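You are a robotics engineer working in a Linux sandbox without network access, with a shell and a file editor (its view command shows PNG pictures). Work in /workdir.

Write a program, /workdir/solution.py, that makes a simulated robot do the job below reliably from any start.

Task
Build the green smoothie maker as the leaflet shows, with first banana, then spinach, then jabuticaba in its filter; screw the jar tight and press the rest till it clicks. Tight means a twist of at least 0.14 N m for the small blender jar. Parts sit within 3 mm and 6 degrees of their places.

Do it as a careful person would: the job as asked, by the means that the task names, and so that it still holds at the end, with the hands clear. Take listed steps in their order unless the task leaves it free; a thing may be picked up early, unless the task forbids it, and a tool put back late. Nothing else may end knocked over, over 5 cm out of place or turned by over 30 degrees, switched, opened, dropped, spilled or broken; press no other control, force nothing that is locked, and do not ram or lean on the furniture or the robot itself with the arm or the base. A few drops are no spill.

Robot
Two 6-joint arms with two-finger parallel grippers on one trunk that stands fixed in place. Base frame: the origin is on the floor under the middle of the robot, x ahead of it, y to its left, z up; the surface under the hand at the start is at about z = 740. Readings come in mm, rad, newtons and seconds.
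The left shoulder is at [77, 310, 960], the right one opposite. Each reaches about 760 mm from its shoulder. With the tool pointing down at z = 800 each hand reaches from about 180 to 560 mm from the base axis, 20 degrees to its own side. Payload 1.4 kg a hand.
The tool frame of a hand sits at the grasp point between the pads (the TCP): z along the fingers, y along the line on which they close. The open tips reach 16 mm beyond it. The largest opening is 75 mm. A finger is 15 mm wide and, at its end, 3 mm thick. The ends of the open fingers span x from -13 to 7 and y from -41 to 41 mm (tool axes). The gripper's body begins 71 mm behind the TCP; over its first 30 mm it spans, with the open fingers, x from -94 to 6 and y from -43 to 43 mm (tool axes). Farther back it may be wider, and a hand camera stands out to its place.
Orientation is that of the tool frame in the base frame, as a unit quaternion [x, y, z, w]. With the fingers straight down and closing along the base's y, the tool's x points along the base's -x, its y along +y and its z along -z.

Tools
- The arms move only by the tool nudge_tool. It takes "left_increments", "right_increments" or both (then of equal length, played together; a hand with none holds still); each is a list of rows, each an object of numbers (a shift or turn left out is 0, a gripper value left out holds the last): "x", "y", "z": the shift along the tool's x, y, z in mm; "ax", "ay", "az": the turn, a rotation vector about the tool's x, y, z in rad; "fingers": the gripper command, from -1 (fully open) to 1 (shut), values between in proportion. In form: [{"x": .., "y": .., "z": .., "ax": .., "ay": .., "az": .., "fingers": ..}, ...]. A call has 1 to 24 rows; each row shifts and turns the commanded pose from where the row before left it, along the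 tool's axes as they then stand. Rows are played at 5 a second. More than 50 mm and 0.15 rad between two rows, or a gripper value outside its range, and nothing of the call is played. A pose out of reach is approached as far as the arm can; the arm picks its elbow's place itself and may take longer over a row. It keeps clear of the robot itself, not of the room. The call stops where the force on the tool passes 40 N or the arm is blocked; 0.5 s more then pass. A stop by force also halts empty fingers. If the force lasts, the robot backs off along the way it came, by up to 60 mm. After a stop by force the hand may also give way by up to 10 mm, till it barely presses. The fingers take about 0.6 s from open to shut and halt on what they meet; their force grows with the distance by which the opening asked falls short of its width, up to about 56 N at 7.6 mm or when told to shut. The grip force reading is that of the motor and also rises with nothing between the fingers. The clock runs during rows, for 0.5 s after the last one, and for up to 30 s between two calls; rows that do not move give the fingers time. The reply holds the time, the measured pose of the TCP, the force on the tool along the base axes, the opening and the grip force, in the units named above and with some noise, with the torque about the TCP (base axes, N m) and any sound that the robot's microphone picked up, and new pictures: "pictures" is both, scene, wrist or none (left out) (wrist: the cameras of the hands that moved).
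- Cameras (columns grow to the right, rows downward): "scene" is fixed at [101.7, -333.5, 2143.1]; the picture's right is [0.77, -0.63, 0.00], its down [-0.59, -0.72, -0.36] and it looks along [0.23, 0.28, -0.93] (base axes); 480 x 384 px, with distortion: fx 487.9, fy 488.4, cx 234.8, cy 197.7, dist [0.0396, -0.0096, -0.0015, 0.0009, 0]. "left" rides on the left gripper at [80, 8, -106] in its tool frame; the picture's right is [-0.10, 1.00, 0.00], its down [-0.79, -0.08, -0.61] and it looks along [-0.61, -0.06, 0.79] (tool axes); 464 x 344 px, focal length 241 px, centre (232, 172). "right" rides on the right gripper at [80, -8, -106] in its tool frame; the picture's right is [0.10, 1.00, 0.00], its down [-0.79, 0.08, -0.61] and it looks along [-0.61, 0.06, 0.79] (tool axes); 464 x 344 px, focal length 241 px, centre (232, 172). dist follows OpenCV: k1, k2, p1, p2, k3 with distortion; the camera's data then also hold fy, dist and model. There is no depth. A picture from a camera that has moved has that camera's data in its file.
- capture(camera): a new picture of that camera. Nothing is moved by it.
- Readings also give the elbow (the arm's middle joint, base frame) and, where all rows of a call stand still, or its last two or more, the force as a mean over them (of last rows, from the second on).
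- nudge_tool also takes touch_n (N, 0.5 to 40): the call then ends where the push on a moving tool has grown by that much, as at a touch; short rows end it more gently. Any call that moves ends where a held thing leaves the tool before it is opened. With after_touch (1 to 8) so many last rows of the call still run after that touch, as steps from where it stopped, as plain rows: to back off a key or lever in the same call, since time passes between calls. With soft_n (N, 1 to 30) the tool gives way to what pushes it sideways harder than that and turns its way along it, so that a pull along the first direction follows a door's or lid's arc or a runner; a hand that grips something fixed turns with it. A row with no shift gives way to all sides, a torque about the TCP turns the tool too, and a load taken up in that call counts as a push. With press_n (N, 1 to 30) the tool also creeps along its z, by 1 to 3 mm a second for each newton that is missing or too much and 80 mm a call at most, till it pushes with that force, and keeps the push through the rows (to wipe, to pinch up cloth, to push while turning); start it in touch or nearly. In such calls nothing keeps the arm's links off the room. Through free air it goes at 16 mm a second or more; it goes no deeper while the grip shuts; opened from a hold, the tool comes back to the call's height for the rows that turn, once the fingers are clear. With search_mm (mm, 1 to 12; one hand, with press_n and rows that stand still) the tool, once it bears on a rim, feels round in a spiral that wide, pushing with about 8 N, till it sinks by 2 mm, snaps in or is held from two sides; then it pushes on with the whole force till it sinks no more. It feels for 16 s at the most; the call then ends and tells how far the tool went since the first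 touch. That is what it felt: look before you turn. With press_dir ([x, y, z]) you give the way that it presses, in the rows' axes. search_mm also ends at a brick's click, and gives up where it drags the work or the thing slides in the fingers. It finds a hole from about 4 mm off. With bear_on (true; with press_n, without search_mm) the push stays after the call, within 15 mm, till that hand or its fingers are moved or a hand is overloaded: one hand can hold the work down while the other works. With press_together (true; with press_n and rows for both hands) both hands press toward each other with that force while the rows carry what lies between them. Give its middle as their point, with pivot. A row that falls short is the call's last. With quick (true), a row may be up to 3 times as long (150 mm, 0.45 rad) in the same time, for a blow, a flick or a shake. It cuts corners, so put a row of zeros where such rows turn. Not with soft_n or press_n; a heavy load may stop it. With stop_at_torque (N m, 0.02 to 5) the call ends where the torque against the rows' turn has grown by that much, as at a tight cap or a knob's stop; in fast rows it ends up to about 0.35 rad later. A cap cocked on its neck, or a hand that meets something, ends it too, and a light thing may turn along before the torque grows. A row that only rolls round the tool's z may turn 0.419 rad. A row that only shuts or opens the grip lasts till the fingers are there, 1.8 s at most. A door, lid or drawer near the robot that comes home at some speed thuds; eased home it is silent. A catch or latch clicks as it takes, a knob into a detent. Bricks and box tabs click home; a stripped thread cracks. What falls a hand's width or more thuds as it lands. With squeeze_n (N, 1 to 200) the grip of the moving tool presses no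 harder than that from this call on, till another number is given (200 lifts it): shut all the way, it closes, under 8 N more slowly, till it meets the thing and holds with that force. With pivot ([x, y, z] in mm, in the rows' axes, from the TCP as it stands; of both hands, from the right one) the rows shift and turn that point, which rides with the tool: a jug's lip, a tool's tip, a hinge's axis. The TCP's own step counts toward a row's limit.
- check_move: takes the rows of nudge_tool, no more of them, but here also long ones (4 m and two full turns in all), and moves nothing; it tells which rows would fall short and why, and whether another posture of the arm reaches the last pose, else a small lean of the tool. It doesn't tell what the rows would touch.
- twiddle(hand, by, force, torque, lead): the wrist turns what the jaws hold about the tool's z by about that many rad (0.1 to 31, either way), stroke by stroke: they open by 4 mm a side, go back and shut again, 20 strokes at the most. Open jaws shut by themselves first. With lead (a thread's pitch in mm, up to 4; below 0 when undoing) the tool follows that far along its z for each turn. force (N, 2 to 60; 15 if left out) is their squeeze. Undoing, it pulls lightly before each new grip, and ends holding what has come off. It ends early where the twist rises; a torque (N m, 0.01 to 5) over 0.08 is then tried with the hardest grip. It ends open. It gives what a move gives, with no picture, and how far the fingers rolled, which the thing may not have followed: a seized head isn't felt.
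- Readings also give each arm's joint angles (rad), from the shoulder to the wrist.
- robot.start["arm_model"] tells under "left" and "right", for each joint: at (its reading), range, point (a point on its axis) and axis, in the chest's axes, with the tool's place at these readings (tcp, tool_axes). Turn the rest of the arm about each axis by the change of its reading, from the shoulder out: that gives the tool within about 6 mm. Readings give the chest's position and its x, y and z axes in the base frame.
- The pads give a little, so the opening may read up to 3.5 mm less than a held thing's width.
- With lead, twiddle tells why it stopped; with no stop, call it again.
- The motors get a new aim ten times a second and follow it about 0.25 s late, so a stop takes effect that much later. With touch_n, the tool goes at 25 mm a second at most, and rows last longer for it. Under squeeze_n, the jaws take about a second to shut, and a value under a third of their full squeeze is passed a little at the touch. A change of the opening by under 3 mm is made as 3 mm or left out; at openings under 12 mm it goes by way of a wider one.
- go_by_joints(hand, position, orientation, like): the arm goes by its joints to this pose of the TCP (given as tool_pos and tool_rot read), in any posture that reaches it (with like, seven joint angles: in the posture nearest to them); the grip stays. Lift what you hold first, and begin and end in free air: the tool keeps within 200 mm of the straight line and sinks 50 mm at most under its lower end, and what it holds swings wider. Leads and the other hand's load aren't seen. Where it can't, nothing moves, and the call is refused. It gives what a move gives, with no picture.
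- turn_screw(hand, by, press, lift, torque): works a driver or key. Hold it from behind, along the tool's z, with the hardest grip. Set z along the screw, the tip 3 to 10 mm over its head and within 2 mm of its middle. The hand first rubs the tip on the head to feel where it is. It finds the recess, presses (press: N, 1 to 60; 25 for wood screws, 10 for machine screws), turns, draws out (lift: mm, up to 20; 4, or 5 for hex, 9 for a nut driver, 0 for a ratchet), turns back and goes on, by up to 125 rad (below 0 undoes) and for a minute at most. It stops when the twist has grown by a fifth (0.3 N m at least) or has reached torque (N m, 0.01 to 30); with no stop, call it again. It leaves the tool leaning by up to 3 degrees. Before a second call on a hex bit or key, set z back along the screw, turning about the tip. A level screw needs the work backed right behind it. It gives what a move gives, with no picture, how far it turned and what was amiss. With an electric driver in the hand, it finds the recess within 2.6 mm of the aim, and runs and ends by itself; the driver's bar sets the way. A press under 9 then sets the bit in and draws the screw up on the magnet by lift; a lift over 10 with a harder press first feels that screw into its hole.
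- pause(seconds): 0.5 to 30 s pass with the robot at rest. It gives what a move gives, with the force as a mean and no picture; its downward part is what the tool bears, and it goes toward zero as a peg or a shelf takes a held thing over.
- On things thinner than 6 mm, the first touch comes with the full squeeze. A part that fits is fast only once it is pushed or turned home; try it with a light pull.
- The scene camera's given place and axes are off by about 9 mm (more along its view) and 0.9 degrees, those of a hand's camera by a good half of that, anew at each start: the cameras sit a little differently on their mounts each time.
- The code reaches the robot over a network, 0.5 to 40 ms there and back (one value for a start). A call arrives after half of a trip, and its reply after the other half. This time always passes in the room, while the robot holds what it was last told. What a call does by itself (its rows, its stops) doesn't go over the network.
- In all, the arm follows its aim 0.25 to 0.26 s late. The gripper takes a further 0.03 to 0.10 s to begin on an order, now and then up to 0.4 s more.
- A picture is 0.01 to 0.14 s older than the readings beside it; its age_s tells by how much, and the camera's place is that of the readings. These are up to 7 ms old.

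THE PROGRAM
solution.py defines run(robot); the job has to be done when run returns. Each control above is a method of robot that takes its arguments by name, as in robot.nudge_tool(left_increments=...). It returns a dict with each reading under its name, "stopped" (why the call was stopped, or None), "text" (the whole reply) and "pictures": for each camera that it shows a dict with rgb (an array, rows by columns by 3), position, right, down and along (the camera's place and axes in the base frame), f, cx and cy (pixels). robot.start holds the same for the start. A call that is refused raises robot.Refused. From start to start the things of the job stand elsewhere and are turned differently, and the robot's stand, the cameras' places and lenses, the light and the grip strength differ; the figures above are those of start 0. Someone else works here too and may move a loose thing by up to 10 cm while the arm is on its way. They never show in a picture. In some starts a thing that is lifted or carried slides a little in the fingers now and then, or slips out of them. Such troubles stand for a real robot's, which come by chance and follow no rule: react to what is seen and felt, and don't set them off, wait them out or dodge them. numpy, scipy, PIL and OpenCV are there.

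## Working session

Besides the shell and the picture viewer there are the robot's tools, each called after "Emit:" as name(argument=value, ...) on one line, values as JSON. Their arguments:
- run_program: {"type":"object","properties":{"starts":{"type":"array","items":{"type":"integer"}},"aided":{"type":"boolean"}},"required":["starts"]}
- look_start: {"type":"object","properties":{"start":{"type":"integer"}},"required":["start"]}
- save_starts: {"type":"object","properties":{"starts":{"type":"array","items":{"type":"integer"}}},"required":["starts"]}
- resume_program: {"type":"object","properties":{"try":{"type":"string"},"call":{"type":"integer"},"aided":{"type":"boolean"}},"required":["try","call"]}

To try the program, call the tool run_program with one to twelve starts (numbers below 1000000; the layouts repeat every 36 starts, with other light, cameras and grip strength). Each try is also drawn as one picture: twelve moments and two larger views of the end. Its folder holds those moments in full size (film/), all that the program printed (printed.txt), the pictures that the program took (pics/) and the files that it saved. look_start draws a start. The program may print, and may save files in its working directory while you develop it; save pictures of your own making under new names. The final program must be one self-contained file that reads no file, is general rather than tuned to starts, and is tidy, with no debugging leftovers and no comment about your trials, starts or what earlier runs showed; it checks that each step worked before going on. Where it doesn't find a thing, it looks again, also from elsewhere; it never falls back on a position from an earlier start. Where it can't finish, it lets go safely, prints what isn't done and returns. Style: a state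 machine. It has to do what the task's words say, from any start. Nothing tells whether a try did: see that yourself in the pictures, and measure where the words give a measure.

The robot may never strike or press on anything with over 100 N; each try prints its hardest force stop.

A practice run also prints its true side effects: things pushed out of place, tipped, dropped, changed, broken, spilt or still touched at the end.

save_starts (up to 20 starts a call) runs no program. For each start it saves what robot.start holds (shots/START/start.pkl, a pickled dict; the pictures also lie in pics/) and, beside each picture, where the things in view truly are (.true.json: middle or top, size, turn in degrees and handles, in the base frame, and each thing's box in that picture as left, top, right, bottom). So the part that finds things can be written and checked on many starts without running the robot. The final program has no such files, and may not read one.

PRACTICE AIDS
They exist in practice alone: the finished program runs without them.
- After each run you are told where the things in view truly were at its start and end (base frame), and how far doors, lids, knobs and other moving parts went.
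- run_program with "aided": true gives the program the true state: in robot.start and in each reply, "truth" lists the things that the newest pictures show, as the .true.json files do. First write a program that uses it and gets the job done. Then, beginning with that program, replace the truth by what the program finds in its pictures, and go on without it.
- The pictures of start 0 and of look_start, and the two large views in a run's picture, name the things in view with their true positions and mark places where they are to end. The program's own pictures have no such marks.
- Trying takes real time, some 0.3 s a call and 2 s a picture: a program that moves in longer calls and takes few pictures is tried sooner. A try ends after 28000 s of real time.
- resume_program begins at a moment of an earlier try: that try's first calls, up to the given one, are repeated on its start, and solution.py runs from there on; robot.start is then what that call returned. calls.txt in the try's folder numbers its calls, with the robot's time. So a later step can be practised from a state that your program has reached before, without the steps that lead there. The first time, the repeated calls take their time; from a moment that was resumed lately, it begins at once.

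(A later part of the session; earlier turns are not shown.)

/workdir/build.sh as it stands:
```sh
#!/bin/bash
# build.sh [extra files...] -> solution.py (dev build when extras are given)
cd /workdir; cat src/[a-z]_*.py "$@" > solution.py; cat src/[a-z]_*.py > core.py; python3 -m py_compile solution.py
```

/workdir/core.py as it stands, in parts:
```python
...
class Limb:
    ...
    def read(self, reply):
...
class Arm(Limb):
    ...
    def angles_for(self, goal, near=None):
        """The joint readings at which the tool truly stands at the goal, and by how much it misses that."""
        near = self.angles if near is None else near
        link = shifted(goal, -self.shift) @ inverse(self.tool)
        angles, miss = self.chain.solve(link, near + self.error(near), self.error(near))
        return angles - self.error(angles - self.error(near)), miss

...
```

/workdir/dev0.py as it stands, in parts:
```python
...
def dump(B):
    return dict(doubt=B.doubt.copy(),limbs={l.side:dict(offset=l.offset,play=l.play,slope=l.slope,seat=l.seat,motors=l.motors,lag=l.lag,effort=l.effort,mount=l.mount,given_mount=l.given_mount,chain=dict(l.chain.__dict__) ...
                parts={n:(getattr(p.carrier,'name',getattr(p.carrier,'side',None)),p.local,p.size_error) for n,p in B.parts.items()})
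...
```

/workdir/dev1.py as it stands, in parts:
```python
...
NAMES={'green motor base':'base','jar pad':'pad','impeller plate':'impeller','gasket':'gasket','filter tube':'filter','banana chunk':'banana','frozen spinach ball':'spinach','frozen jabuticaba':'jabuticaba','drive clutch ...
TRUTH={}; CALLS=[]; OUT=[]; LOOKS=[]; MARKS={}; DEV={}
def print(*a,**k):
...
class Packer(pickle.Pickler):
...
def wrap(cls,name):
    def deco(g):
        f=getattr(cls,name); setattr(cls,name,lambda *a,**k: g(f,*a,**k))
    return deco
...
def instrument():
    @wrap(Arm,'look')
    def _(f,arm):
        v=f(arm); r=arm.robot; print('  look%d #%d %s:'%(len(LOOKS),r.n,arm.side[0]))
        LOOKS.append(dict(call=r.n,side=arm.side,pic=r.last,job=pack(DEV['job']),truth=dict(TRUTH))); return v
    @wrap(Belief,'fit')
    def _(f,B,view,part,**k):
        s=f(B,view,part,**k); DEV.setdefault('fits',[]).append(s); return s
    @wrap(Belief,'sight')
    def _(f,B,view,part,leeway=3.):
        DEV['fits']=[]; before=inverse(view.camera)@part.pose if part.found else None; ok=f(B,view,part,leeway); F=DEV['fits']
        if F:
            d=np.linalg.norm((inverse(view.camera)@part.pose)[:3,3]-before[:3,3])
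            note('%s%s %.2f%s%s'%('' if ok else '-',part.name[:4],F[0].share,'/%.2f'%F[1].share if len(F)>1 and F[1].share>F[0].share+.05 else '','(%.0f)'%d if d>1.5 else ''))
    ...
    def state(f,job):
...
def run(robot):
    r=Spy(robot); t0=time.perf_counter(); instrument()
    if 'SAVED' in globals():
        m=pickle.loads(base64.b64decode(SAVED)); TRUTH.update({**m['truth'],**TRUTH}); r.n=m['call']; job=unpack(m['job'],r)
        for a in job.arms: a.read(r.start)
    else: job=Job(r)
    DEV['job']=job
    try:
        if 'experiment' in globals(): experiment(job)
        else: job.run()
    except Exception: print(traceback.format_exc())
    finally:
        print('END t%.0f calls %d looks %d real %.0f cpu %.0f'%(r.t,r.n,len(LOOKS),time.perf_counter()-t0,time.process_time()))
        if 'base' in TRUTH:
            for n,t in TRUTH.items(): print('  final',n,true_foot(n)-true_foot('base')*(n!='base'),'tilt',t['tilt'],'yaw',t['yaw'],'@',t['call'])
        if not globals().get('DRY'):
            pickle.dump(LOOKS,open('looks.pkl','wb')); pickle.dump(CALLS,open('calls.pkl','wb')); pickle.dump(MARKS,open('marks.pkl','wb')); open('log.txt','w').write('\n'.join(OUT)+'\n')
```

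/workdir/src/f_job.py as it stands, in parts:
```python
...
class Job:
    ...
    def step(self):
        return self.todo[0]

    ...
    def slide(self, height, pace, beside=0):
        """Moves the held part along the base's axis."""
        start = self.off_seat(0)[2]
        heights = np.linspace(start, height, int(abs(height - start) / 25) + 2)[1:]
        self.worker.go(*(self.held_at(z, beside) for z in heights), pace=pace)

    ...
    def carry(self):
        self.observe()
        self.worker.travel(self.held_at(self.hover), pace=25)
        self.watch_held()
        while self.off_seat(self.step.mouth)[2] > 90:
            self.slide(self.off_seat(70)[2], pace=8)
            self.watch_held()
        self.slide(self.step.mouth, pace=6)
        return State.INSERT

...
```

Emit:
run_program(starts=[0,1,2,3,4,5,6,7], aided=true)

```text
start 0: the program ran to its end; ended at 3 s after 3 calls; force stops 0; side effects: none; picture: runs/038_start0/film.png
truly, at the start (base frame, mm): green motor base middle [550.0, 0.0, 793.0], turned -57.0 degrees; jar pad middle [435.0, 355.0, 758.0], turned -92.0 degrees; impeller plate middle [326.0, 335.0, 759.0], turned -92.0 degrees; gasket middle [430.0, 221.0, 757.0], turned -92.0 degrees; filter tube middle [471.0, -379.0, 817.0], turned -85.0 degrees; banana chunk middle [331.0, -221.0, 768.0], turned -85.0 degrees; frozen spinach ball middle [339.0, -306.0, 764.0], turned -85.0 degrees; frozen jabuticaba middle [346.0, -390.0, 763.0], turned -85.0 degrees; drive clutch middle [314.0, 200.0, 756.0], turned -92.0 degrees; jar collar middle [543.0, 351.0, 769.0], turned -92.0 degrees; small blender jar middle [539.0, -247.0, 823.0], turned -85.0 degrees; black jar lid middle [537.0, 216.0, 761.0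], turned -92.0 degrees; filler cap middle [566.0, -371.0, 762.0], turned -85.0 degrees; beige fruit board middle [443.0, -296.0, 746.0], turned -85.0 degrees; grey draining board middle [432.0, 286.0, 747.0], turned -92.0 degrees
truly, at the end (base frame, mm): green motor base middle [550.0, 0.0, 793.0], turned -57.0 degrees; jar pad middle [435.0, 355.0, 758.0], turned -92.0 degrees; impeller plate middle [326.0, 335.0, 759.0], turned -92.0 degrees; gasket middle [430.0, 221.0, 757.0], turned -92.0 degrees; filter tube middle [471.0, -379.0, 817.0], turned -85.0 degrees; banana chunk middle [331.0, -221.0, 768.0], turned -85.0 degrees; frozen spinach ball middle [339.0, -306.0, 764.0], turned -85.0 degrees; frozen jabuticaba middle [346.0, -390.0, 763.0], turned -85.0 degrees; drive clutch middle [314.0, 200.0, 756.0], turned -92.0 degrees; jar collar middle [543.0, 351.0, 769.0], turned -92.0 degrees; small blender jar middle [539.0, -247.0, 823.0], turned -85.0 degrees; black jar lid middle [537.0, 216.0, 761.0], turned -92.0 degrees; filler cap middle [566.0, -371.0, 762.0], turned -85.0 degrees; grey draining board middle [432.0, 286.0, 747.0], turned -92.0 degrees; beige fruit board middle [443.0, -296.0, 746.0], turned -85.0 degrees

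start 1: the program ran to its end; ended at 3 s after 3 calls; force stops 0; side effects: none; picture: runs/038_start1/film.png
truly, at the start (base frame, mm): green motor base middle [545.0, 54.0, 793.0], turned -78.0 degrees; jar pad middle [462.0, 385.0, 758.0], turned -91.0 degrees; impeller plate middle [353.0, 362.0, 759.0], turned -91.0 degrees; gasket middle [459.0, 250.0, 757.0], turned -91.0 degrees; filter tube middle [456.0, -384.0, 817.0], turned -93.0 degrees; banana chunk middle [341.0, -208.0, 768.0], turned -93.0 degrees; frozen spinach ball middle [336.0, -293.0, 764.0], turned -93.0 degrees; frozen jabuticaba middle [331.0, -378.0, 763.0], turned -93.0 degrees; drive clutch middle [344.0, 227.0, 756.0], turned -91.0 degrees; jar collar middle [570.0, 384.0, 769.0], turned -91.0 degrees; small blender jar middle [543.0, -263.0, 823.0], turned -93.0 degrees; black jar lid middle [567.0, 249.0, 761.0], turned -91.0 degrees; filler cap middle [551.0, -390.0, 762.0], turned -93.0 degrees; beige fruit board middle [441.0, -298.0, 746.0], turned -93.0 degrees; grey draining board middle [460.0, 315.0, 747.0], turned -91.0 degrees
truly, at the end (base frame, mm): green motor base middle [545.0, 54.0, 793.0], turned -78.0 degrees; jar pad middle [462.0, 385.0, 758.0], turned -91.0 degrees; impeller plate middle [353.0, 362.0, 759.0], turned -91.0 degrees; gasket middle [459.0, 250.0, 757.0], turned -91.0 degrees; filter tube middle [456.0, -384.0, 817.0], turned -93.0 degrees; banana chunk middle [341.0, -208.0, 768.0], turned -93.0 degrees; frozen spinach ball middle [336.0, -293.0, 764.0], turned -93.0 degrees; frozen jabuticaba middle [331.0, -378.0, 763.0], turned -93.0 degrees; drive clutch middle [344.0, 227.0, 756.0], turned -91.0 degrees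; jar collar middle [570.0, 384.0, 769.0], turned -91.0 degrees; small blender jar middle [543.0, -263.0, 823.0], turned -93.0 degrees; black jar lid middle [567.0, 249.0, 761.0], turned -91.0 degrees; filler cap middle [551.0, -390.0, 762.0], turned -93.0 degrees; grey draining board middle [460.0, 315.0, 747.0], turned -91.0 degrees; beige fruit board middle [441.0, -298.0, 746.0], turned -93.0 degrees

start 2: the program ran to its end; ended at 3 s after 3 calls; force stops 0; side effects: none; picture: runs/038_start2/film.png
truly, at the start (base frame, mm): green motor base middle [543.0, 69.0, 793.0], turned -82.0 degrees; jar pad middle [430.0, 386.0, 758.0], turned -88.0 degrees; impeller plate middle [323.0, 358.0, 759.0], turned -88.0 degrees; gasket middle [435.0, 251.0, 757.0], turned -88.0 degrees; filter tube middle [481.0, -366.0, 817.0], turned -87.0 degrees; banana chunk middle [346.0, -204.0, 768.0], turned -87.0 degrees; frozen spinach ball middle [351.0, -288.0, 764.0], turned -87.0 degrees; frozen jabuticaba middle [356.0, -373.0, 763.0], turned -87.0 degrees; drive clutch middle [320.0, 222.0, 756.0], turned -88.0 degrees; jar collar middle [538.0, 389.0, 769.0], turned -88.0 degrees; small blender jar middle [553.0, -236.0, 823.0], turned -87.0 degrees; black jar lid middle [543.0, 254.0, 761.0], turned -88.0 degrees; filler cap middle [576.0, -361.0, 762.0], turned -87.0 degrees; grey draining board middle [433.0, 316.0, 747.0], turned -88.0 degrees; beige fruit board middle [456.0, -282.0, 746.0], turned -87.0 degrees
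truly, at the end (base frame, mm): green motor base middle [543.0, 69.0, 793.0], turned -82.0 degrees; jar pad middle [430.0, 386.0, 758.0], turned -88.0 degrees; impeller plate middle [323.0, 358.0, 759.0], turned -88.0 degrees; gasket middle [435.0, 251.0, 757.0], turned -88.0 degrees; filter tube middle [481.0, -366.0, 817.0], turned -87.0 degrees; banana chunk middle [346.0, -204.0, 768.0], turned -87.0 degrees; frozen spinach ball middle [351.0, -288.0, 764.0], turned -87.0 degrees; frozen jabuticaba middle [356.0, -373.0, 763.0], turned -87.0 degrees; drive clutch middle [320.0, 222.0, 756.0], turned -88.0 degrees; jar collar middle [538.0, 389.0, 769.0], turned -88.0 degrees; small blender jar middle [553.0, -236.0, 823.0], turned -87.0 degrees; black jar lid middle [543.0, 254.0, 761.0], turned -88.0 degrees; filler cap middle [576.0, -361.0, 762.0], turned -87.0 degrees; grey draining board middle [433.0, 316.0, 747.0], turned -88.0 degrees; beige fruit board middle [456.0, -282.0, 746.0], turned -87.0 degrees

start 3: the program ran to its end; ended at 3 s after 3 calls; force stops 0; side effects: none; picture: runs/038_start3/film.png
truly, at the start (base frame, mm): green motor base middle [531.0, 16.0, 793.0], turned -80.0 degrees; jar pad middle [443.0, 336.0, 758.0], turned -88.0 degrees; impeller plate middle [336.0, 308.0, 759.0], turned -88.0 degrees; gasket middle [447.0, 201.0, 757.0], turned -88.0 degrees; filter tube middle [452.0, -372.0, 817.0], turned -95.0 degrees; banana chunk middle [343.0, -192.0, 768.0], turned -95.0 degrees; frozen spinach ball middle [335.0, -277.0, 764.0], turned -95.0 degrees; frozen jabuticaba middle [328.0, -361.0, 763.0], turned -95.0 degrees; drive clutch middle [333.0, 173.0, 756.0], turned -88.0 degrees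; jar collar middle [551.0, 339.0, 769.0], turned -88.0 degrees; small blender jar middle [543.0, -254.0, 823.0], turned -95.0 degrees; black jar lid middle [555.0, 204.0, 761.0], turned -88.0 degrees; filler cap middle [547.0, -381.0, 762.0], turned -95.0 degrees; grey draining board middle [445.0, 266.0, 747.0], turned -88.0 degrees; beige fruit board middle [440.0, -286.0, 746.0], turned -95.0 degrees
truly, at the end (base frame, mm): green motor base middle [531.0, 16.0, 793.0], turned -80.0 degrees; jar pad middle [443.0, 336.0, 758.0], turned -88.0 degrees; impeller plate middle [336.0, 308.0, 759.0], turned -88.0 degrees; gasket middle [447.0, 201.0, 757.0], turned -88.0 degrees; filter tube middle [452.0, -372.0, 817.0], turned -95.0 degrees; banana chunk middle [343.0, -192.0, 768.0], turned -95.0 degrees; frozen spinach ball middle [335.0, -277.0, 764.0], turned -95.0 degrees; frozen jabuticaba middle [328.0, -361.0, 763.0], turned -95.0 degrees; drive clutch middle [333.0, 173.0, 756.0], turned -88.0 degrees; jar collar middle [551.0, 339.0, 769.0], turned -88.0 degrees; small blender jar middle [543.0, -254.0, 823.0], turned -95.0 degrees; black jar lid middle [555.0, 204.0, 761.0], turned -88.0 degrees; filler cap middle [547.0, -381.0, 762.0], turned -95.0 degrees; grey draining board middle [445.0, 266.0, 747.0], turned -88.0 degrees; beige fruit board middle [440.0, -286.0, 746.0], turned -95.0 degrees

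start 4: the program ran to its end; ended at 3 s after 3 calls; force stops 0; side effects: none; picture: runs/038_start4/film.png
truly, at the start (base frame, mm): green motor base middle [546.0, 10.0, 793.0], turned -61.0 degrees; jar pad middle [430.0, 335.0, 758.0], turned -88.0 degrees; impeller plate middle [323.0, 306.0, 759.0], turned -88.0 degrees; gasket middle [435.0, 200.0, 757.0], turned -88.0 degrees; filter tube middle [472.0, -399.0, 817.0], turned -86.0 degrees; banana chunk middle [335.0, -238.0, 768.0], turned -86.0 degrees; frozen spinach ball middle [341.0, -323.0, 764.0], turned -86.0 degrees; frozen jabuticaba middle [347.0, -408.0, 763.0], turned -86.0 degrees; drive clutch middle [321.0, 171.0, 756.0], turned -88.0 degrees; jar collar middle [538.0, 339.0, 769.0], turned -88.0 degrees; small blender jar middle [543.0, -268.0, 823.0], turned -86.0 degrees; black jar lid middle [543.0, 204.0, 761.0], turned -88.0 degrees; filler cap middle [567.0, -393.0, 762.0], turned -86.0 degrees; grey draining board middle [433.0, 265.0, 747.0], turned -88.0 degrees; beige fruit board middle [446.0, -316.0, 746.0], turned -86.0 degrees
truly, at the end (base frame, mm): green motor base middle [546.0, 10.0, 793.0], turned -61.0 degrees; jar pad middle [430.0, 335.0, 758.0], turned -88.0 degrees; impeller plate middle [323.0, 306.0, 759.0], turned -88.0 degrees; gasket middle [435.0, 200.0, 757.0], turned -88.0 degrees; filter tube middle [472.0, -399.0, 817.0], turned -86.0 degrees; banana chunk middle [335.0, -238.0, 768.0], turned -86.0 degrees; frozen spinach ball middle [341.0, -323.0, 764.0], turned -86.0 degrees; frozen jabuticaba middle [347.0, -408.0, 763.0], turned -86.0 degrees; drive clutch middle [321.0, 171.0, 756.0], turned -88.0 degrees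; jar collar middle [538.0, 339.0, 769.0], turned -88.0 degrees; small blender jar middle [543.0, -268.0, 823.0], turned -86.0 degrees; black jar lid middle [543.0, 204.0, 761.0], turned -88.0 degrees; filler cap middle [567.0, -393.0, 762.0], turned -86.0 degrees; grey draining board middle [433.0, 265.0, 747.0], turned -88.0 degrees; beige fruit board middle [446.0, -316.0, 746.0], turned -86.0 degrees

start 5: the program ran to its end; ended at 3 s after 3 calls; force stops 0; side effects: none; picture: runs/038_start5/film.png
truly, at the start (base frame, mm): green motor base middle [517.0, -9.0, 793.0], turned -123.0 degrees; jar pad middle [435.0, 349.0, 758.0], turned -83.0 degrees; impeller plate middle [331.0, 311.0, 759.0], turned -83.0 degrees; gasket middle [451.0, 215.0, 757.0], turned -83.0 degrees; filter tube middle [454.0, -375.0, 817.0], turned -98.0 degrees; banana chunk middle [353.0, -190.0, 768.0], turned -98.0 degrees; frozen spinach ball middle [342.0, -274.0, 764.0], turned -98.0 degrees; frozen jabuticaba middle [330.0, -358.0, 763.0], turned -98.0 degrees; drive clutch middle [340.0, 176.0, 756.0], turned -83.0 degrees; jar collar middle [542.0, 363.0, 769.0], turned -83.0 degrees; small blender jar middle [550.0, -261.0, 823.0], turned -98.0 degrees; black jar lid middle [559.0, 229.0, 761.0], turned -83.0 degrees; filler cap middle [548.0, -388.0, 762.0], turned -98.0 degrees; grey draining board middle [443.0, 280.0, 747.0], turned -83.0 degrees; beige fruit board middle [446.0, -288.0, 746.0], turned -98.0 degrees
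truly, at the end (base frame, mm): green motor base middle [517.0, -9.0, 793.0], turned -123.0 degrees; jar pad middle [435.0, 349.0, 758.0], turned -83.0 degrees; impeller plate middle [331.0, 311.0, 759.0], turned -83.0 degrees; gasket middle [451.0, 215.0, 757.0], turned -83.0 degrees; filter tube middle [454.0, -375.0, 817.0], turned -98.0 degrees; banana chunk middle [353.0, -190.0, 768.0], turned -98.0 degrees; frozen spinach ball middle [342.0, -274.0, 764.0], turned -98.0 degrees; frozen jabuticaba middle [330.0, -358.0, 763.0], turned -98.0 degrees; drive clutch middle [340.0, 176.0, 756.0], turned -83.0 degrees; jar collar middle [542.0, 363.0, 769.0], turned -83.0 degrees; small blender jar middle [550.0, -261.0, 823.0], turned -98.0 degrees; black jar lid middle [559.0, 229.0, 761.0], turned -83.0 degrees; filler cap middle [548.0, -388.0, 762.0], turned -98.0 degrees; grey draining board middle [443.0, 280.0, 747.0], turned -83.0 degrees; beige fruit board middle [446.0, -288.0, 746.0], turned -98.0 degrees

start 6: the program ran to its end; ended at 3 s after 3 calls; force stops 0; side effects: none; picture: runs/038_start6/film.png
truly, at the start (base frame, mm): green motor base middle [548.0, -24.0, 793.0], turned -82.0 degrees; jar pad middle [464.0, 385.0, 758.0], turned -93.0 degrees; impeller plate middle [355.0, 365.0, 759.0], turned -93.0 degrees; gasket middle [458.0, 250.0, 757.0], turned -93.0 degrees; filter tube middle [475.0, -368.0, 817.0], turned -84.0 degrees; banana chunk middle [334.0, -211.0, 768.0], turned -84.0 degrees; frozen spinach ball middle [342.0, -296.0, 764.0], turned -84.0 degrees; frozen jabuticaba middle [351.0, -380.0, 763.0], turned -84.0 degrees; drive clutch middle [341.0, 231.0, 756.0], turned -93.0 degrees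; jar collar middle [572.0, 380.0, 769.0], turned -93.0 degrees; small blender jar middle [542.0, -235.0, 823.0], turned -84.0 degrees; black jar lid middle [565.0, 245.0, 761.0], turned -93.0 degrees; filler cap middle [570.0, -359.0, 762.0], turned -84.0 degrees; beige fruit board middle [447.0, -285.0, 746.0], turned -84.0 degrees; grey draining board middle [461.0, 315.0, 747.0], turned -93.0 degrees
truly, at the end (base frame, mm): green motor base middle [548.0, -24.0, 793.0], turned -82.0 degrees; jar pad middle [464.0, 385.0, 758.0], turned -93.0 degrees; impeller plate middle [355.0, 365.0, 759.0], turned -93.0 degrees; gasket middle [458.0, 250.0, 757.0], turned -93.0 degrees; filter tube middle [475.0, -368.0, 817.0], turned -84.0 degrees; banana chunk middle [334.0, -211.0, 768.0], turned -84.0 degrees; frozen spinach ball middle [342.0, -296.0, 764.0], turned -84.0 degrees; frozen jabuticaba middle [351.0, -380.0, 763.0], turned -84.0 degrees; drive clutch middle [341.0, 231.0, 756.0], turned -93.0 degrees; jar collar middle [572.0, 380.0, 769.0], turned -93.0 degrees; small blender jar middle [542.0, -235.0, 823.0], turned -84.0 degrees; black jar lid middle [565.0, 245.0, 761.0], turned -93.0 degrees; filler cap middle [570.0, -359.0, 762.0], turned -84.0 degrees; grey draining board middle [461.0, 315.0, 747.0], turned -93.0 degrees; beige fruit board middle [447.0, -285.0, 746.0], turned -84.0 degrees

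start 7: the program ran to its end; ended at 3 s after 3 calls; force stops 0; side effects: none; picture: runs/038_start7/film.png
truly, at the start (base frame, mm): green motor base middle [572.0, 63.0, 793.0], turned -95.0 degrees; jar pad middle [435.0, 384.0, 758.0], turned -89.0 degrees; impeller plate middle [327.0, 356.0, 759.0], turned -89.0 degrees; gasket middle [438.0, 249.0, 757.0], turned -89.0 degrees; filter tube middle [485.0, -386.0, 817.0], turned -89.0 degrees; banana chunk middle [358.0, -218.0, 768.0], turned -89.0 degrees; frozen spinach ball middle [359.0, -303.0, 764.0], turned -89.0 degrees; frozen jabuticaba middle [360.0, -388.0, 763.0], turned -89.0 degrees; drive clutch middle [324.0, 221.0, 756.0], turned -89.0 degrees; jar collar middle [543.0, 387.0, 769.0], turned -89.0 degrees; small blender jar middle [563.0, -260.0, 823.0], turned -89.0 degrees; black jar lid middle [546.0, 252.0, 761.0], turned -89.0 degrees; filler cap middle [580.0, -385.0, 762.0], turned -89.0 degrees; grey draining board middle [437.0, 314.0, 747.0], turned -89.0 degrees; beige fruit board middle [464.0, -302.0, 746.0], turned -89.0 degrees
truly, at the end (base frame, mm): green motor base middle [572.0, 63.0, 793.0], turned -95.0 degrees; jar pad middle [435.0, 384.0, 758.0], turned -89.0 degrees; impeller plate middle [327.0, 356.0, 759.0], turned -89.0 degrees; gasket middle [438.0, 249.0, 757.0], turned -89.0 degrees; filter tube middle [485.0, -386.0, 817.0], turned -89.0 degrees; banana chunk middle [358.0, -218.0, 768.0], turned -89.0 degrees; frozen spinach ball middle [359.0, -303.0, 764.0], turned -89.0 degrees; frozen jabuticaba middle [360.0, -388.0, 763.0], turned -89.0 degrees; drive clutch middle [324.0, 221.0, 756.0], turned -89.0 degrees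; jar collar middle [543.0, 387.0, 769.0], turned -89.0 degrees; small blender jar middle [563.0, -260.0, 823.0], turned -89.0 degrees; black jar lid middle [546.0, 252.0, 761.0], turned -89.0 degrees; filler cap middle [580.0, -385.0, 762.0], turned -89.0 degrees; grey draining board middle [437.0, 314.0, 747.0], turned -89.0 degrees; beige fruit board middle [464.0, -302.0, 746.0], turned -89.0 degrees
```

```bash
cd /workdir && cat runs/038_start0/log.txt | head -30
```

```text
== SURVEY clutch #0 t0 try0
Traceback (most recent call last):
 File "solution.py", line 1698, in run
  else: job.run()
     ~~~~~~~^^
 File "solution.py", line 1082, in run
  self.state = getattr(self, self.state.name.lower())()
         ~~~~~~~~~~~~~~~~~~~~~~~~~~~~~~~~~~~~~~^^
 File "solution.py", line 1630, in <lambda>
  f=getattr(cls,name); setattr(cls,name,lambda *a,**k: g(f,*a,**k))
                             ~^^^^^^^^^^
 File "solution.py", line 1682, in state
  s=f(job)
 File "solution.py", line 1198, in survey
  pictures = [Picture(self.robot.start["pictures"][arm.side]), arm.look().picture]
                                 ~~~~~~~~^^
 File "solution.py", line 1630, in <lambda>
  f=getattr(cls,name); setattr(cls,name,lambda *a,**k: g(f,*a,**k))
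                             ~^^^^^^^^^^
 File "solution.py", line 1643, in _
  v=f(arm); r=arm.robot; print(' look%d #%d %s:'%(len(LOOKS),r.n,arm.side[0]))
 File "solution.py", line 914, in look
  picture = Picture(self.robot.capture(camera=self.side)["pictures"][self.side])
           ~~~~~~~~~~~~~~~~~~^^^^^^^^^^^^^^^^^^
 File "solution.py", line 1599, in call
  o=f(**kw); s.n+=1; s.note(o); CALLS.append((s.n,name,kw,{k:v for k,v in o.items() if k not in ('pictures','truth','text')}))
            ~~~~~~^^^
 File "solution.py", line 1590, in note
  s.t=o['t']
    ~^^^^^
```

```bash
cd /workdir && sed -i "s/        s.t=o\['t'\]/        s.t=o.get('t',s.t)/" dev1.py && echo 'STOP_AT="LOCATE pad"' > stop.py && ./build.sh dev1.py stop.py
```

```text
(no output)
```

Emit:
run_program(starts=[0], aided=true)

```text
start 0: the program ran to its end; ended at 124 s after 79 calls; force stops 0; side effects: none; picture: runs/039_start0/film.png
truly, at the start (base frame, mm): green motor base middle [550.0, 0.0, 793.0], turned -57.0 degrees; jar pad middle [435.0, 355.0, 758.0], turned -92.0 degrees; impeller plate middle [326.0, 335.0, 759.0], turned -92.0 degrees; gasket middle [430.0, 221.0, 757.0], turned -92.0 degrees; filter tube middle [471.0, -379.0, 817.0], turned -85.0 degrees; banana chunk middle [331.0, -221.0, 768.0], turned -85.0 degrees; frozen spinach ball middle [339.0, -306.0, 764.0], turned -85.0 degrees; frozen jabuticaba middle [346.0, -390.0, 763.0], turned -85.0 degrees; drive clutch middle [314.0, 200.0, 756.0], turned -92.0 degrees; jar collar middle [543.0, 351.0, 769.0], turned -92.0 degrees; small blender jar middle [539.0, -247.0, 823.0], turned -85.0 degrees; black jar lid middle [537.0, 216.0, 761.0], turned -92.0 degrees; filler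 cap middle [566.0, -371.0, 762.0], turned -85.0 degrees; beige fruit board middle [443.0, -296.0, 746.0], turned -85.0 degrees; grey draining board middle [432.0, 286.0, 747.0], turned -92.0 degrees
truly, at the end (base frame, mm): green motor base middle [550.0, 0.0, 793.0], turned -57.0 degrees; jar pad middle [435.0, 355.0, 758.0], turned -92.0 degrees; impeller plate middle [326.0, 335.0, 759.0], turned -92.0 degrees; gasket middle [430.0, 221.0, 757.0], turned -92.0 degrees; filter tube middle [471.0, -379.0, 817.0], turned -85.0 degrees; banana chunk middle [331.0, -221.0, 768.0], turned -85.0 degrees; frozen spinach ball middle [339.0, -306.0, 764.0], turned -85.0 degrees; frozen jabuticaba middle [346.0, -390.0, 763.0], turned -85.0 degrees; drive clutch middle [553.0, 2.0, 841.0], turned -103.0 degrees; jar collar middle [543.0, 351.0, 769.0], turned -92.0 degrees; small blender jar middle [539.0, -247.0, 823.0], turned -85.0 degrees; black jar lid middle [537.0, 216.0, 761.0], turned -92.0 degrees; filler cap middle [566.0, -371.0, 762.0], turned -85.0 degrees; beige fruit board middle [443.0, -296.0, 746.0], turned -85.0 degrees; grey draining board middle [432.0, 286.0, 747.0], turned -92.0 degrees; blender leaflet middle [825.0, 215.0, 873.0], turned -91.0 degrees
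```

```bash
cd /workdir; grep -v "^ final" runs/039_start0/log.txt | cut -c1-200
```

```text
== SURVEY clutch #0 t0 try0
 look0 #3 l:
 look1 #6 r:
 look2 #8 l:
  search pad 1 True 0.43 err [-6.  9.6 -0. ] 
  search gasket 1 True 0.36 err [4.8 8.5 0. ] 
  search clutch 1 True 0.39 err [6. -0.  0.5] 
  search base 1 True 0.41 err [22.9 19.9 -0. ] 
  search collar 1 True 0.50 err [-7.2 19.7 -0. ] 
  search lid 1 True 0.31 err [4.8 20.3 0.5] 
 look3 #11 l: pad 0.81(10) gask 0.74 base 0.78(2) coll 0.75 lid 0.65
 look4 #14 l: base 0.79 lid 0.70
 look5 #17 l: pad 0.78(2) gask 0.63 base 0.75(2) coll 0.86 lid 0.70
 look6 #19 r: base 0.83(5)
  search jabuticaba 1 True 0.54 err [-0.7 2.  0.3] 
  search spinach 1 True 0.53 err [-0.8 2.8 0.4] 
  search banana 1 True 0.29 err [0.7 1.8 0. ] 
 look7 #22 r: base 0.81(4)
 look8 #25 r: gask 0.60(6) base 0.77(2) lid 0.50/0.61(2)
 look9 #28 r: base 0.64(7)
  search filter 8 True 0.78 err [1.1 2.3 0.8] 
  search jar 8 True 0.83 err [-0.2 5. -0. ] 
  search cap 8 True 0.38 err [0.1 3.9 0. ] 
  search impeller 8 True 0.44 err [-5.8 3.4 -0. ] 
  base [-1 4 -1] clut [-4 3 0] pad [-4 5 0] coll [-5 5 0] impe [-6 3 0] gask [-4 4 0] jar [0 5 0] filt [1 3 1] bana [0 2 0] spin [0 3 0] jabu [1 2 0] lid [-3 3 -1] cap [0 4 0]
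== LOCATE clutch #28 t37 try0
 look10 #31 r: base 0.76
 look11 #34 l: pad 0.66 gask 0.56 clut 0.72 bana 0.49/0.68(4) coll 0.83 lid 0.66 impe 0.49
== GRASP clutch #34 t67 try0
  grip swing 0.00 pitch 28 aside -0
  clutch est [310. 203.6 748.6] tilt 0.0 | err [-4.  3.6 1.1] true tilt 0 yaw -92
 look12 #37 l: clut 0.59
 look13 #40 l: clut 0.66
 look14 #45 l: clut 0.63
  #46 t83 l {'squeeze_n': 40} f [-0.6 -0.2 0.5] w 23.7 gf 33.3 | 
 look15 #49 l: clut 0.75
  in hand [6.9 -0.1 21.6] axis [-25.8 -0.3 -51.2]
  clutch est [309.6 203.3 783.8] tilt 1.4 | err [-2.4 2.3 0.3] true tilt 0 yaw -93
== CARRY clutch #49 t87 try0
 look16 #50 r: base 0.75
 look17 #54 r: base 0.77 clut 0.48(2)
 look18 #55 l: base 0.68(2) clut 0.65
  clutch est [0.9 1.5 41.1] tilt 1.1 | err [1.3 -0.4 -0.4] true tilt 0 yaw -102
== INSERT clutch #56 t99 try0
 look19 #57 r: base 0.74 -clut 0.00
 look20 #58 l: base 0.68 clut 0.70
  clutch est [-1.4 1.1 10.4] tilt 0.6 | err [1. -0.7 -1.1] true tilt 2 yaw -102
 look21 #60 r: base 0.72
 look22 #61 l: base 0.40/0.66(3) clut 0.72
  clutch est [-0.1 -0.4 10.4] tilt 0.2 | err [2.3 -1.2 -1.1] true tilt 2 yaw -102
 look23 #63 r: base 0.73(2) -clut 0.00
 look24 #64 l: base 0.67 clut 0.74
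  clutch est [-2.4 2.1 12.6] tilt 0.8 | err [1. -0.7 -0.9] true tilt 2 yaw -102
 look25 #66 r: base 0.73 -clut 0.00
 look26 #67 l: base 0.66 clut 0.72
  clutch est [-0.8 1.1 12.1] tilt 0.3 | err [1.6 -0.7 -1.4] true tilt 1 yaw -102
 look27 #71 r: base 0.68
 look28 #72 l: base 0.63(2) clut 0.64/0.70
  clutch est [1. -0.5 0.5] tilt 0.3 | err [1.3 -0.3 -1. ] true tilt 1 yaw -103
  #73 t117 l f [-2.5 1.5 0.9] w 24.6 gf 34.5 | heard: snap
== RELEASE clutch #73 t117 try0
== CHECK clutch #77 t123 try0
 look29 #78 r: base 0.71 clut 0.80
 look30 #79 l: base 0.70 clut 0.66
  clutch est [-0.4 -0.1 0.9] tilt 0.7 | err [-0.1 0.1 0.4] true tilt 0 yaw -103
== ADVANCE clutch #79 t123 try0
== LOCATE pad #79 t123 try0
Not done: pad, collar, impeller, gasket, jar, filter, banana, spinach, jabuticaba, lid, cap.
END t123 calls 79 looks 31 real 176 cpu 38
```

```bash
cd /workdir && python3 - <<'E'
s=open('dev1.py').read()
s=s.replace('''    @wrap(Belief,'fit')''','''    @wrap(Arm,'go')
    def _(f,arm,*goals,**k):
        rec=dict(side=arm.side,state=DEV['job'].state.name,step=DEV['job'].todo[0].name if DEV['job'].todo else '',call=arm.robot.n,q0=arm.angles,m0=arm.motors,lag0=arm.lag,p0=arm.pose,goal=goals[-1],qg=arm.angles_for(goals[-1])[0],effort=arm.effort,pace=k.get('pace',35))
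        f(arm,*goals,**k); rec.update(q1=arm.angles,m1=arm.motors,lag1=arm.lag,p1=arm.pose,call1=arm.robot.n); GOES.append(rec)
    @wrap(Belief,'fit')''')
s=s.replace("TRUTH={}; CALLS=[];","GOES=[]; TRUTH={}; CALLS=[];").replace("pickle.dump(LOOKS,","pickle.dump(GOES,open('goes.pkl','wb')); pickle.dump(LOOKS,")
open('dev1.py','w').write(s)
s=open('src/f_job.py').read()
s=s.replace("self.slide(self.step.mouth, pace=6)","self.slide(self.step.mouth + 4, pace=6)")
open('src/f_job.py','w').write(s)
E
./build.sh dev1.py; python3 mock.py 3
```

```text
3 [535.  17.]  | t747 calls 605 looks 232 arms 144 CARRY pad {}
```

Emit:
run_program(starts=[0,1,2,3,4,5,6,7], aided=true)

```text
start 0: the program ran to its end; ended at 300 s after 202 calls; force stops 0; side effects: none; picture: runs/040_start0/film.png
truly, at the start (base frame, mm): green motor base middle [550.0, 0.0, 793.0], turned -57.0 degrees; jar pad middle [435.0, 355.0, 758.0], turned -92.0 degrees; impeller plate middle [326.0, 335.0, 759.0], turned -92.0 degrees; gasket middle [430.0, 221.0, 757.0], turned -92.0 degrees; filter tube middle [471.0, -379.0, 817.0], turned -85.0 degrees; banana chunk middle [331.0, -221.0, 768.0], turned -85.0 degrees; frozen spinach ball middle [339.0, -306.0, 764.0], turned -85.0 degrees; frozen jabuticaba middle [346.0, -390.0, 763.0], turned -85.0 degrees; drive clutch middle [314.0, 200.0, 756.0], turned -92.0 degrees; jar collar middle [543.0, 351.0, 769.0], turned -92.0 degrees; small blender jar middle [539.0, -247.0, 823.0], turned -85.0 degrees; black jar lid middle [537.0, 216.0, 761.0], turned -92.0 degrees; filler cap middle [566.0, -371.0, 762.0], turned -85.0 degrees; beige fruit board middle [443.0, -296.0, 746.0], turned -85.0 degrees; grey draining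 board middle [432.0, 286.0, 747.0], turned -92.0 degrees
truly, at the end (base frame, mm): green motor base middle [549.0, 0.0, 793.0], turned -57.0 degrees; jar pad middle [553.0, 3.0, 835.0], turned -134.0 degrees; impeller plate middle [326.0, 335.0, 759.0], turned -92.0 degrees; gasket middle [430.0, 221.0, 757.0], turned -92.0 degrees; filter tube middle [471.0, -379.0, 817.0], turned -85.0 degrees; banana chunk middle [331.0, -221.0, 768.0], turned -85.0 degrees; frozen spinach ball middle [339.0, -306.0, 764.0], turned -85.0 degrees; frozen jabuticaba middle [346.0, -390.0, 763.0], turned -85.0 degrees; drive clutch middle [553.0, 2.0, 841.0], turned -102.0 degrees; jar collar middle [553.0, 2.0, 859.0], turned -127.0 degrees; small blender jar middle [539.0, -247.0, 823.0], turned -85.0 degrees; black jar lid middle [537.0, 216.0, 761.0], turned -92.0 degrees; filler cap middle [566.0, -371.0, 762.0], turned -85.0 degrees; grey draining board middle [432.0, 286.0, 747.0], turned -92.0 degrees; beige fruit board middle [443.0, -296.0, 746.0], turned -85.0 degrees

start 1: the program ran to its end; ended at 1636 s after 1017 calls; force stops 0; side effects: none; picture: runs/040_start1/film.png
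truly, at the start (base frame, mm): green motor base middle [545.0, 54.0, 793.0], turned -78.0 degrees; jar pad middle [462.0, 385.0, 758.0], turned -91.0 degrees; impeller plate middle [353.0, 362.0, 759.0], turned -91.0 degrees; gasket middle [459.0, 250.0, 757.0], turned -91.0 degrees; filter tube middle [456.0, -384.0, 817.0], turned -93.0 degrees; banana chunk middle [341.0, -208.0, 768.0], turned -93.0 degrees; frozen spinach ball middle [336.0, -293.0, 764.0], turned -93.0 degrees; frozen jabuticaba middle [331.0, -378.0, 763.0], turned -93.0 degrees; drive clutch middle [344.0, 227.0, 756.0], turned -91.0 degrees; jar collar middle [570.0, 384.0, 769.0], turned -91.0 degrees; small blender jar middle [543.0, -263.0, 823.0], turned -93.0 degrees; black jar lid middle [567.0, 249.0, 761.0], turned -91.0 degrees; filler cap middle [551.0, -390.0, 762.0], turned -93.0 degrees; beige fruit board middle [441.0, -298.0, 746.0], turned -93.0 degrees; grey draining board middle [460.0, 315.0, 747.0], turned -91.0 degrees
truly, at the end (base frame, mm): green motor base middle [541.0, 55.0, 793.0], turned -81.0 degrees; gasket middle [544.0, 56.0, 860.0], turned -174.0 degrees; filter tube middle [543.0, 57.0, 927.0], turned -41.0 degrees; banana chunk middle [541.0, 56.0, 896.0], turned -75.0 degrees; frozen spinach ball middle [542.0, 57.0, 930.0], turned -57.0 degrees; frozen jabuticaba middle [541.0, 55.0, 958.0], turned -42.0 degrees; jar collar middle [544.0, 56.0, 859.0], turned -168.0 degrees; small blender jar middle [538.0, 38.0, 937.0], turned -109.0 degrees; black jar lid middle [544.0, 56.0, 1018.0], turned -112.0 degrees; filler cap middle [544.0, 56.0, 1034.0], turned -46.0 degrees; beige fruit board middle [441.0, -298.0, 746.0], turned -93.0 degrees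; grey draining board middle [460.0, 315.0, 747.0], turned -91.0 degrees

start 2: the program ran to its end; ended at 1431 s after 846 calls; force stops 0; side effects: none; picture: runs/040_start2/film.png
truly, at the start (base frame, mm): green motor base middle [543.0, 69.0, 793.0], turned -82.0 degrees; jar pad middle [430.0, 386.0, 758.0], turned -88.0 degrees; impeller plate middle [323.0, 358.0, 759.0], turned -88.0 degrees; gasket middle [435.0, 251.0, 757.0], turned -88.0 degrees; filter tube middle [481.0, -366.0, 817.0], turned -87.0 degrees; banana chunk middle [346.0, -204.0, 768.0], turned -87.0 degrees; frozen spinach ball middle [351.0, -288.0, 764.0], turned -87.0 degrees; frozen jabuticaba middle [356.0, -373.0, 763.0], turned -87.0 degrees; drive clutch middle [320.0, 222.0, 756.0], turned -88.0 degrees; jar collar middle [538.0, 389.0, 769.0], turned -88.0 degrees; small blender jar middle [553.0, -236.0, 823.0], turned -87.0 degrees; black jar lid middle [543.0, 254.0, 761.0], turned -88.0 degrees; filler cap middle [576.0, -361.0, 762.0], turned -87.0 degrees; grey draining board middle [433.0, 316.0, 747.0], turned -88.0 degrees; beige fruit board middle [456.0, -282.0, 746.0], turned -87.0 degrees
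truly, at the end (base frame, mm): green motor base middle [545.0, 68.0, 793.0], turned -81.0 degrees; impeller plate middle [549.0, 67.0, 865.0], turned 167.0 degrees; gasket middle [548.0, 67.0, 860.0], turned -172.0 degrees; filter tube middle [548.0, 68.0, 927.0], turned -43.0 degrees; banana chunk middle [548.0, 67.0, 896.0], turned -70.0 degrees; frozen spinach ball middle [547.0, 68.0, 930.0], turned -60.0 degrees; frozen jabuticaba middle [546.0, 70.0, 958.0], turned -37.0 degrees; jar collar middle [549.0, 68.0, 859.0], turned 173.0 degrees; small blender jar middle [543.0, 49.0, 938.0], turned -107.0 degrees; black jar lid middle [549.0, 68.0, 1018.0], turned -108.0 degrees; filler cap middle [549.0, 68.0, 1034.0], turned -43.0 degrees; grey draining board middle [433.0, 316.0, 747.0], turned -88.0 degrees; beige fruit board middle [456.0, -282.0, 746.0], turned -87.0 degrees

start 3: the program ran to its end; ended at 898 s after 569 calls; force stops 0; side effects: none; picture: runs/040_start3/film.png
truly, at the start (base frame, mm): green motor base middle [531.0, 16.0, 793.0], turned -80.0 degrees; jar pad middle [443.0, 336.0, 758.0], turned -88.0 degrees; impeller plate middle [336.0, 308.0, 759.0], turned -88.0 degrees; gasket middle [447.0, 201.0, 757.0], turned -88.0 degrees; filter tube middle [452.0, -372.0, 817.0], turned -95.0 degrees; banana chunk middle [343.0, -192.0, 768.0], turned -95.0 degrees; frozen spinach ball middle [335.0, -277.0, 764.0], turned -95.0 degrees; frozen jabuticaba middle [328.0, -361.0, 763.0], turned -95.0 degrees; drive clutch middle [333.0, 173.0, 756.0], turned -88.0 degrees; jar collar middle [551.0, 339.0, 769.0], turned -88.0 degrees; small blender jar middle [543.0, -254.0, 823.0], turned -95.0 degrees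; black jar lid middle [555.0, 204.0, 761.0], turned -88.0 degrees; filler cap middle [547.0, -381.0, 762.0], turned -95.0 degrees; grey draining board middle [445.0, 266.0, 747.0], turned -88.0 degrees; beige fruit board middle [440.0, -286.0, 746.0], turned -95.0 degrees
truly, at the end (base frame, mm): green motor base middle [523.0, 19.0, 793.0], turned -88.0 degrees; gasket middle [526.0, 18.0, 860.0], turned -124.0 degrees; filter tube middle [527.0, 18.0, 927.0], turned -50.0 degrees; banana chunk middle [525.0, 18.0, 896.0], turned -83.0 degrees; frozen spinach ball middle [335.0, -277.0, 764.0], turned -95.0 degrees; frozen jabuticaba middle [328.0, -361.0, 763.0], turned -95.0 degrees; jar collar middle [528.0, 18.0, 859.0], turned -143.0 degrees; small blender jar middle [529.0, -2.0, 937.0], turned -87.0 degrees; black jar lid middle [555.0, 205.0, 761.0], turned -88.0 degrees; filler cap middle [547.0, -381.0, 762.0], turned -95.0 degrees; beige fruit board middle [440.0, -286.0, 746.0], turned -95.0 degrees; grey draining board middle [446.0, 267.0, 747.0], turned -88.0 degrees

start 4: the program ran to its end; ended at 287 s after 185 calls; force stops 0; side effects: none; picture: runs/040_start4/film.png
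truly, at the start (base frame, mm): green motor base middle [546.0, 10.0, 793.0], turned -61.0 degrees; jar pad middle [430.0, 335.0, 758.0], turned -88.0 degrees; impeller plate middle [323.0, 306.0, 759.0], turned -88.0 degrees; gasket middle [435.0, 200.0, 757.0], turned -88.0 degrees; filter tube middle [472.0, -399.0, 817.0], turned -86.0 degrees; banana chunk middle [335.0, -238.0, 768.0], turned -86.0 degrees; frozen spinach ball middle [341.0, -323.0, 764.0], turned -86.0 degrees; frozen jabuticaba middle [347.0, -408.0, 763.0], turned -86.0 degrees; drive clutch middle [321.0, 171.0, 756.0], turned -88.0 degrees; jar collar middle [538.0, 339.0, 769.0], turned -88.0 degrees; small blender jar middle [543.0, -268.0, 823.0], turned -86.0 degrees; black jar lid middle [543.0, 204.0, 761.0], turned -88.0 degrees; filler cap middle [567.0, -393.0, 762.0], turned -86.0 degrees; grey draining board middle [433.0, 265.0, 747.0], turned -88.0 degrees; beige fruit board middle [446.0, -316.0, 746.0], turned -86.0 degrees
truly, at the end (base frame, mm): green motor base middle [546.0, 10.0, 793.0], turned -61.0 degrees; jar pad middle [550.0, 13.0, 835.0], turned -125.0 degrees; impeller plate middle [323.0, 306.0, 759.0], turned -88.0 degrees; gasket middle [435.0, 200.0, 757.0], turned -88.0 degrees; filter tube middle [472.0, -399.0, 817.0], turned -86.0 degrees; banana chunk middle [335.0, -238.0, 768.0], turned -86.0 degrees; frozen spinach ball middle [341.0, -323.0, 764.0], turned -86.0 degrees; frozen jabuticaba middle [347.0, -408.0, 763.0], turned -86.0 degrees; drive clutch middle [549.0, 12.0, 841.0], turned -93.0 degrees; jar collar middle [549.0, 12.0, 859.0], turned -120.0 degrees; small blender jar middle [543.0, -268.0, 823.0], turned -86.0 degrees;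 black jar lid middle [543.0, 204.0, 761.0], turned -88.0 degrees; filler cap middle [567.0, -393.0, 762.0], turned -86.0 degrees; grey draining board middle [433.0, 265.0, 747.0], turned -88.0 degrees; beige fruit board middle [446.0, -316.0, 746.0], turned -86.0 degrees

start 5: the program ran to its end; ended at 1333 s after 851 calls; force stops 0; side effects: none; picture: runs/040_start5/film.png
truly, at the start (base frame, mm): green motor base middle [517.0, -9.0, 793.0], turned -123.0 degrees; jar pad middle [435.0, 349.0, 758.0], turned -83.0 degrees; impeller plate middle [331.0, 311.0, 759.0], turned -83.0 degrees; gasket middle [451.0, 215.0, 757.0], turned -83.0 degrees; filter tube middle [454.0, -375.0, 817.0], turned -98.0 degrees; banana chunk middle [353.0, -190.0, 768.0], turned -98.0 degrees; frozen spinach ball middle [342.0, -274.0, 764.0], turned -98.0 degrees; frozen jabuticaba middle [330.0, -358.0, 763.0], turned -98.0 degrees; drive clutch middle [340.0, 176.0, 756.0], turned -83.0 degrees; jar collar middle [542.0, 363.0, 769.0], turned -83.0 degrees; small blender jar middle [550.0, -261.0, 823.0], turned -98.0 degrees; black jar lid middle [559.0, 229.0, 761.0], turned -83.0 degrees; filler cap middle [548.0, -388.0, 762.0], turned -98.0 degrees; grey draining board middle [443.0, 280.0, 747.0], turned -83.0 degrees; beige fruit board middle [446.0, -288.0, 746.0], turned -98.0 degrees
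truly, at the end (base frame, mm): green motor base middle [517.0, -9.0, 793.0], turned -123.0 degrees; gasket middle [520.0, -11.0, 860.0], turned 128.0 degrees; filter tube middle [522.0, -10.0, 927.0], turned -54.0 degrees; banana chunk middle [521.0, -9.0, 896.0], turned -86.0 degrees; frozen spinach ball middle [521.0, -11.0, 930.0], turned -63.0 degrees; frozen jabuticaba middle [524.0, -10.0, 958.0], turned -59.0 degrees; jar collar middle [520.0, -12.0, 859.0], turned 135.0 degrees; small blender jar middle [501.0, -14.0, 937.0], turned -174.0 degrees; black jar lid middle [520.0, -12.0, 1018.0], turned -112.0 degrees; filler cap middle [520.0, -12.0, 1034.0], turned -76.0 degrees; grey draining board middle [444.0, 280.0, 747.0], turned -83.0 degrees; beige fruit board middle [446.0, -288.0, 746.0], turned -98.0 degrees

start 6: the program ran to its end; ended at 300 s after 201 calls; force stops 0; side effects: none; picture: runs/040_start6/film.png
truly, at the start (base frame, mm): green motor base middle [548.0, -24.0, 793.0], turned -82.0 degrees; jar pad middle [464.0, 385.0, 758.0], turned -93.0 degrees; impeller plate middle [355.0, 365.0, 759.0], turned -93.0 degrees; gasket middle [458.0, 250.0, 757.0], turned -93.0 degrees; filter tube middle [475.0, -368.0, 817.0], turned -84.0 degrees; banana chunk middle [334.0, -211.0, 768.0], turned -84.0 degrees; frozen spinach ball middle [342.0, -296.0, 764.0], turned -84.0 degrees; frozen jabuticaba middle [351.0, -380.0, 763.0], turned -84.0 degrees; drive clutch middle [341.0, 231.0, 756.0], turned -93.0 degrees; jar collar middle [572.0, 380.0, 769.0], turned -93.0 degrees; small blender jar middle [542.0, -235.0, 823.0], turned -84.0 degrees; black jar lid middle [565.0, 245.0, 761.0], turned -93.0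 degrees; filler cap middle [570.0, -359.0, 762.0], turned -84.0 degrees; beige fruit board middle [447.0, -285.0, 746.0], turned -84.0 degrees; grey draining board middle [461.0, 315.0, 747.0], turned -93.0 degrees
truly, at the end (base frame, mm): green motor base middle [548.0, -24.0, 793.0], turned -82.0 degrees; impeller plate middle [345.0, 337.0, 759.0], turned -92.0 degrees; gasket middle [458.0, 250.0, 757.0], turned -93.0 degrees; filter tube middle [475.0, -368.0, 817.0], turned -84.0 degrees; banana chunk middle [334.0, -211.0, 768.0], turned -84.0 degrees; frozen spinach ball middle [342.0, -296.0, 764.0], turned -84.0 degrees; frozen jabuticaba middle [351.0, -380.0, 763.0], turned -84.0 degrees; drive clutch middle [552.0, -24.0, 841.0], turned -112.0 degrees; jar collar middle [552.0, -24.0, 859.0], turned -131.0 degrees; small blender jar middle [542.0, -235.0, 823.0], turned -84.0 degrees; black jar lid middle [565.0, 245.0, 761.0], turned -93.0 degrees; filler cap middle [570.0, -359.0, 762.0], turned -84.0 degrees; beige fruit board middle [447.0, -285.0, 746.0], turned -84.0 degrees; grey draining board middle [461.0, 315.0, 747.0], turned -93.0 degrees

start 7: the program ran to its end; ended at 459 s after 330 calls; force stops 0; side effects: none; picture: runs/040_start7/film.png
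truly, at the start (base frame, mm): green motor base middle [572.0, 63.0, 793.0], turned -95.0 degrees; jar pad middle [435.0, 384.0, 758.0], turned -89.0 degrees; impeller plate middle [327.0, 356.0, 759.0], turned -89.0 degrees; gasket middle [438.0, 249.0, 757.0], turned -89.0 degrees; filter tube middle [485.0, -386.0, 817.0], turned -89.0 degrees; banana chunk middle [358.0, -218.0, 768.0], turned -89.0 degrees; frozen spinach ball middle [359.0, -303.0, 764.0], turned -89.0 degrees; frozen jabuticaba middle [360.0, -388.0, 763.0], turned -89.0 degrees; drive clutch middle [324.0, 221.0, 756.0], turned -89.0 degrees; jar collar middle [543.0, 387.0, 769.0], turned -89.0 degrees; small blender jar middle [563.0, -260.0, 823.0], turned -89.0 degrees; black jar lid middle [546.0, 252.0, 761.0], turned -89.0 degrees; filler cap middle [580.0, -385.0, 762.0], turned -89.0 degrees; grey draining board middle [437.0, 314.0, 747.0], turned -89.0 degrees; beige fruit board middle [464.0, -302.0, 746.0], turned -89.0 degrees
truly, at the end (base frame, mm): green motor base middle [567.0, 63.0, 793.0], turned -95.0 degrees; impeller plate middle [570.0, 63.0, 865.0], turned -132.0 degrees; gasket middle [572.0, 65.0, 871.0], turned -106.0 degrees; filter tube middle [485.0, -386.0, 817.0], turned -89.0 degrees; banana chunk middle [358.0, -218.0, 768.0], turned -89.0 degrees; frozen spinach ball middle [359.0, -303.0, 764.0], turned -89.0 degrees; frozen jabuticaba middle [360.0, -388.0, 763.0], turned -89.0 degrees; jar collar middle [571.0, 63.0, 859.0], turned -119.0 degrees; small blender jar middle [563.0, -260.0, 823.0], turned -89.0 degrees; black jar lid middle [546.0, 252.0, 761.0], turned -89.0 degrees; filler cap middle [580.0, -385.0, 762.0], turned -89.0 degrees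; grey draining board middle [437.0, 314.0, 747.0], turned -89.0 degrees; beige fruit board middle [464.0, -302.0, 746.0], turned -89.0 degrees
```

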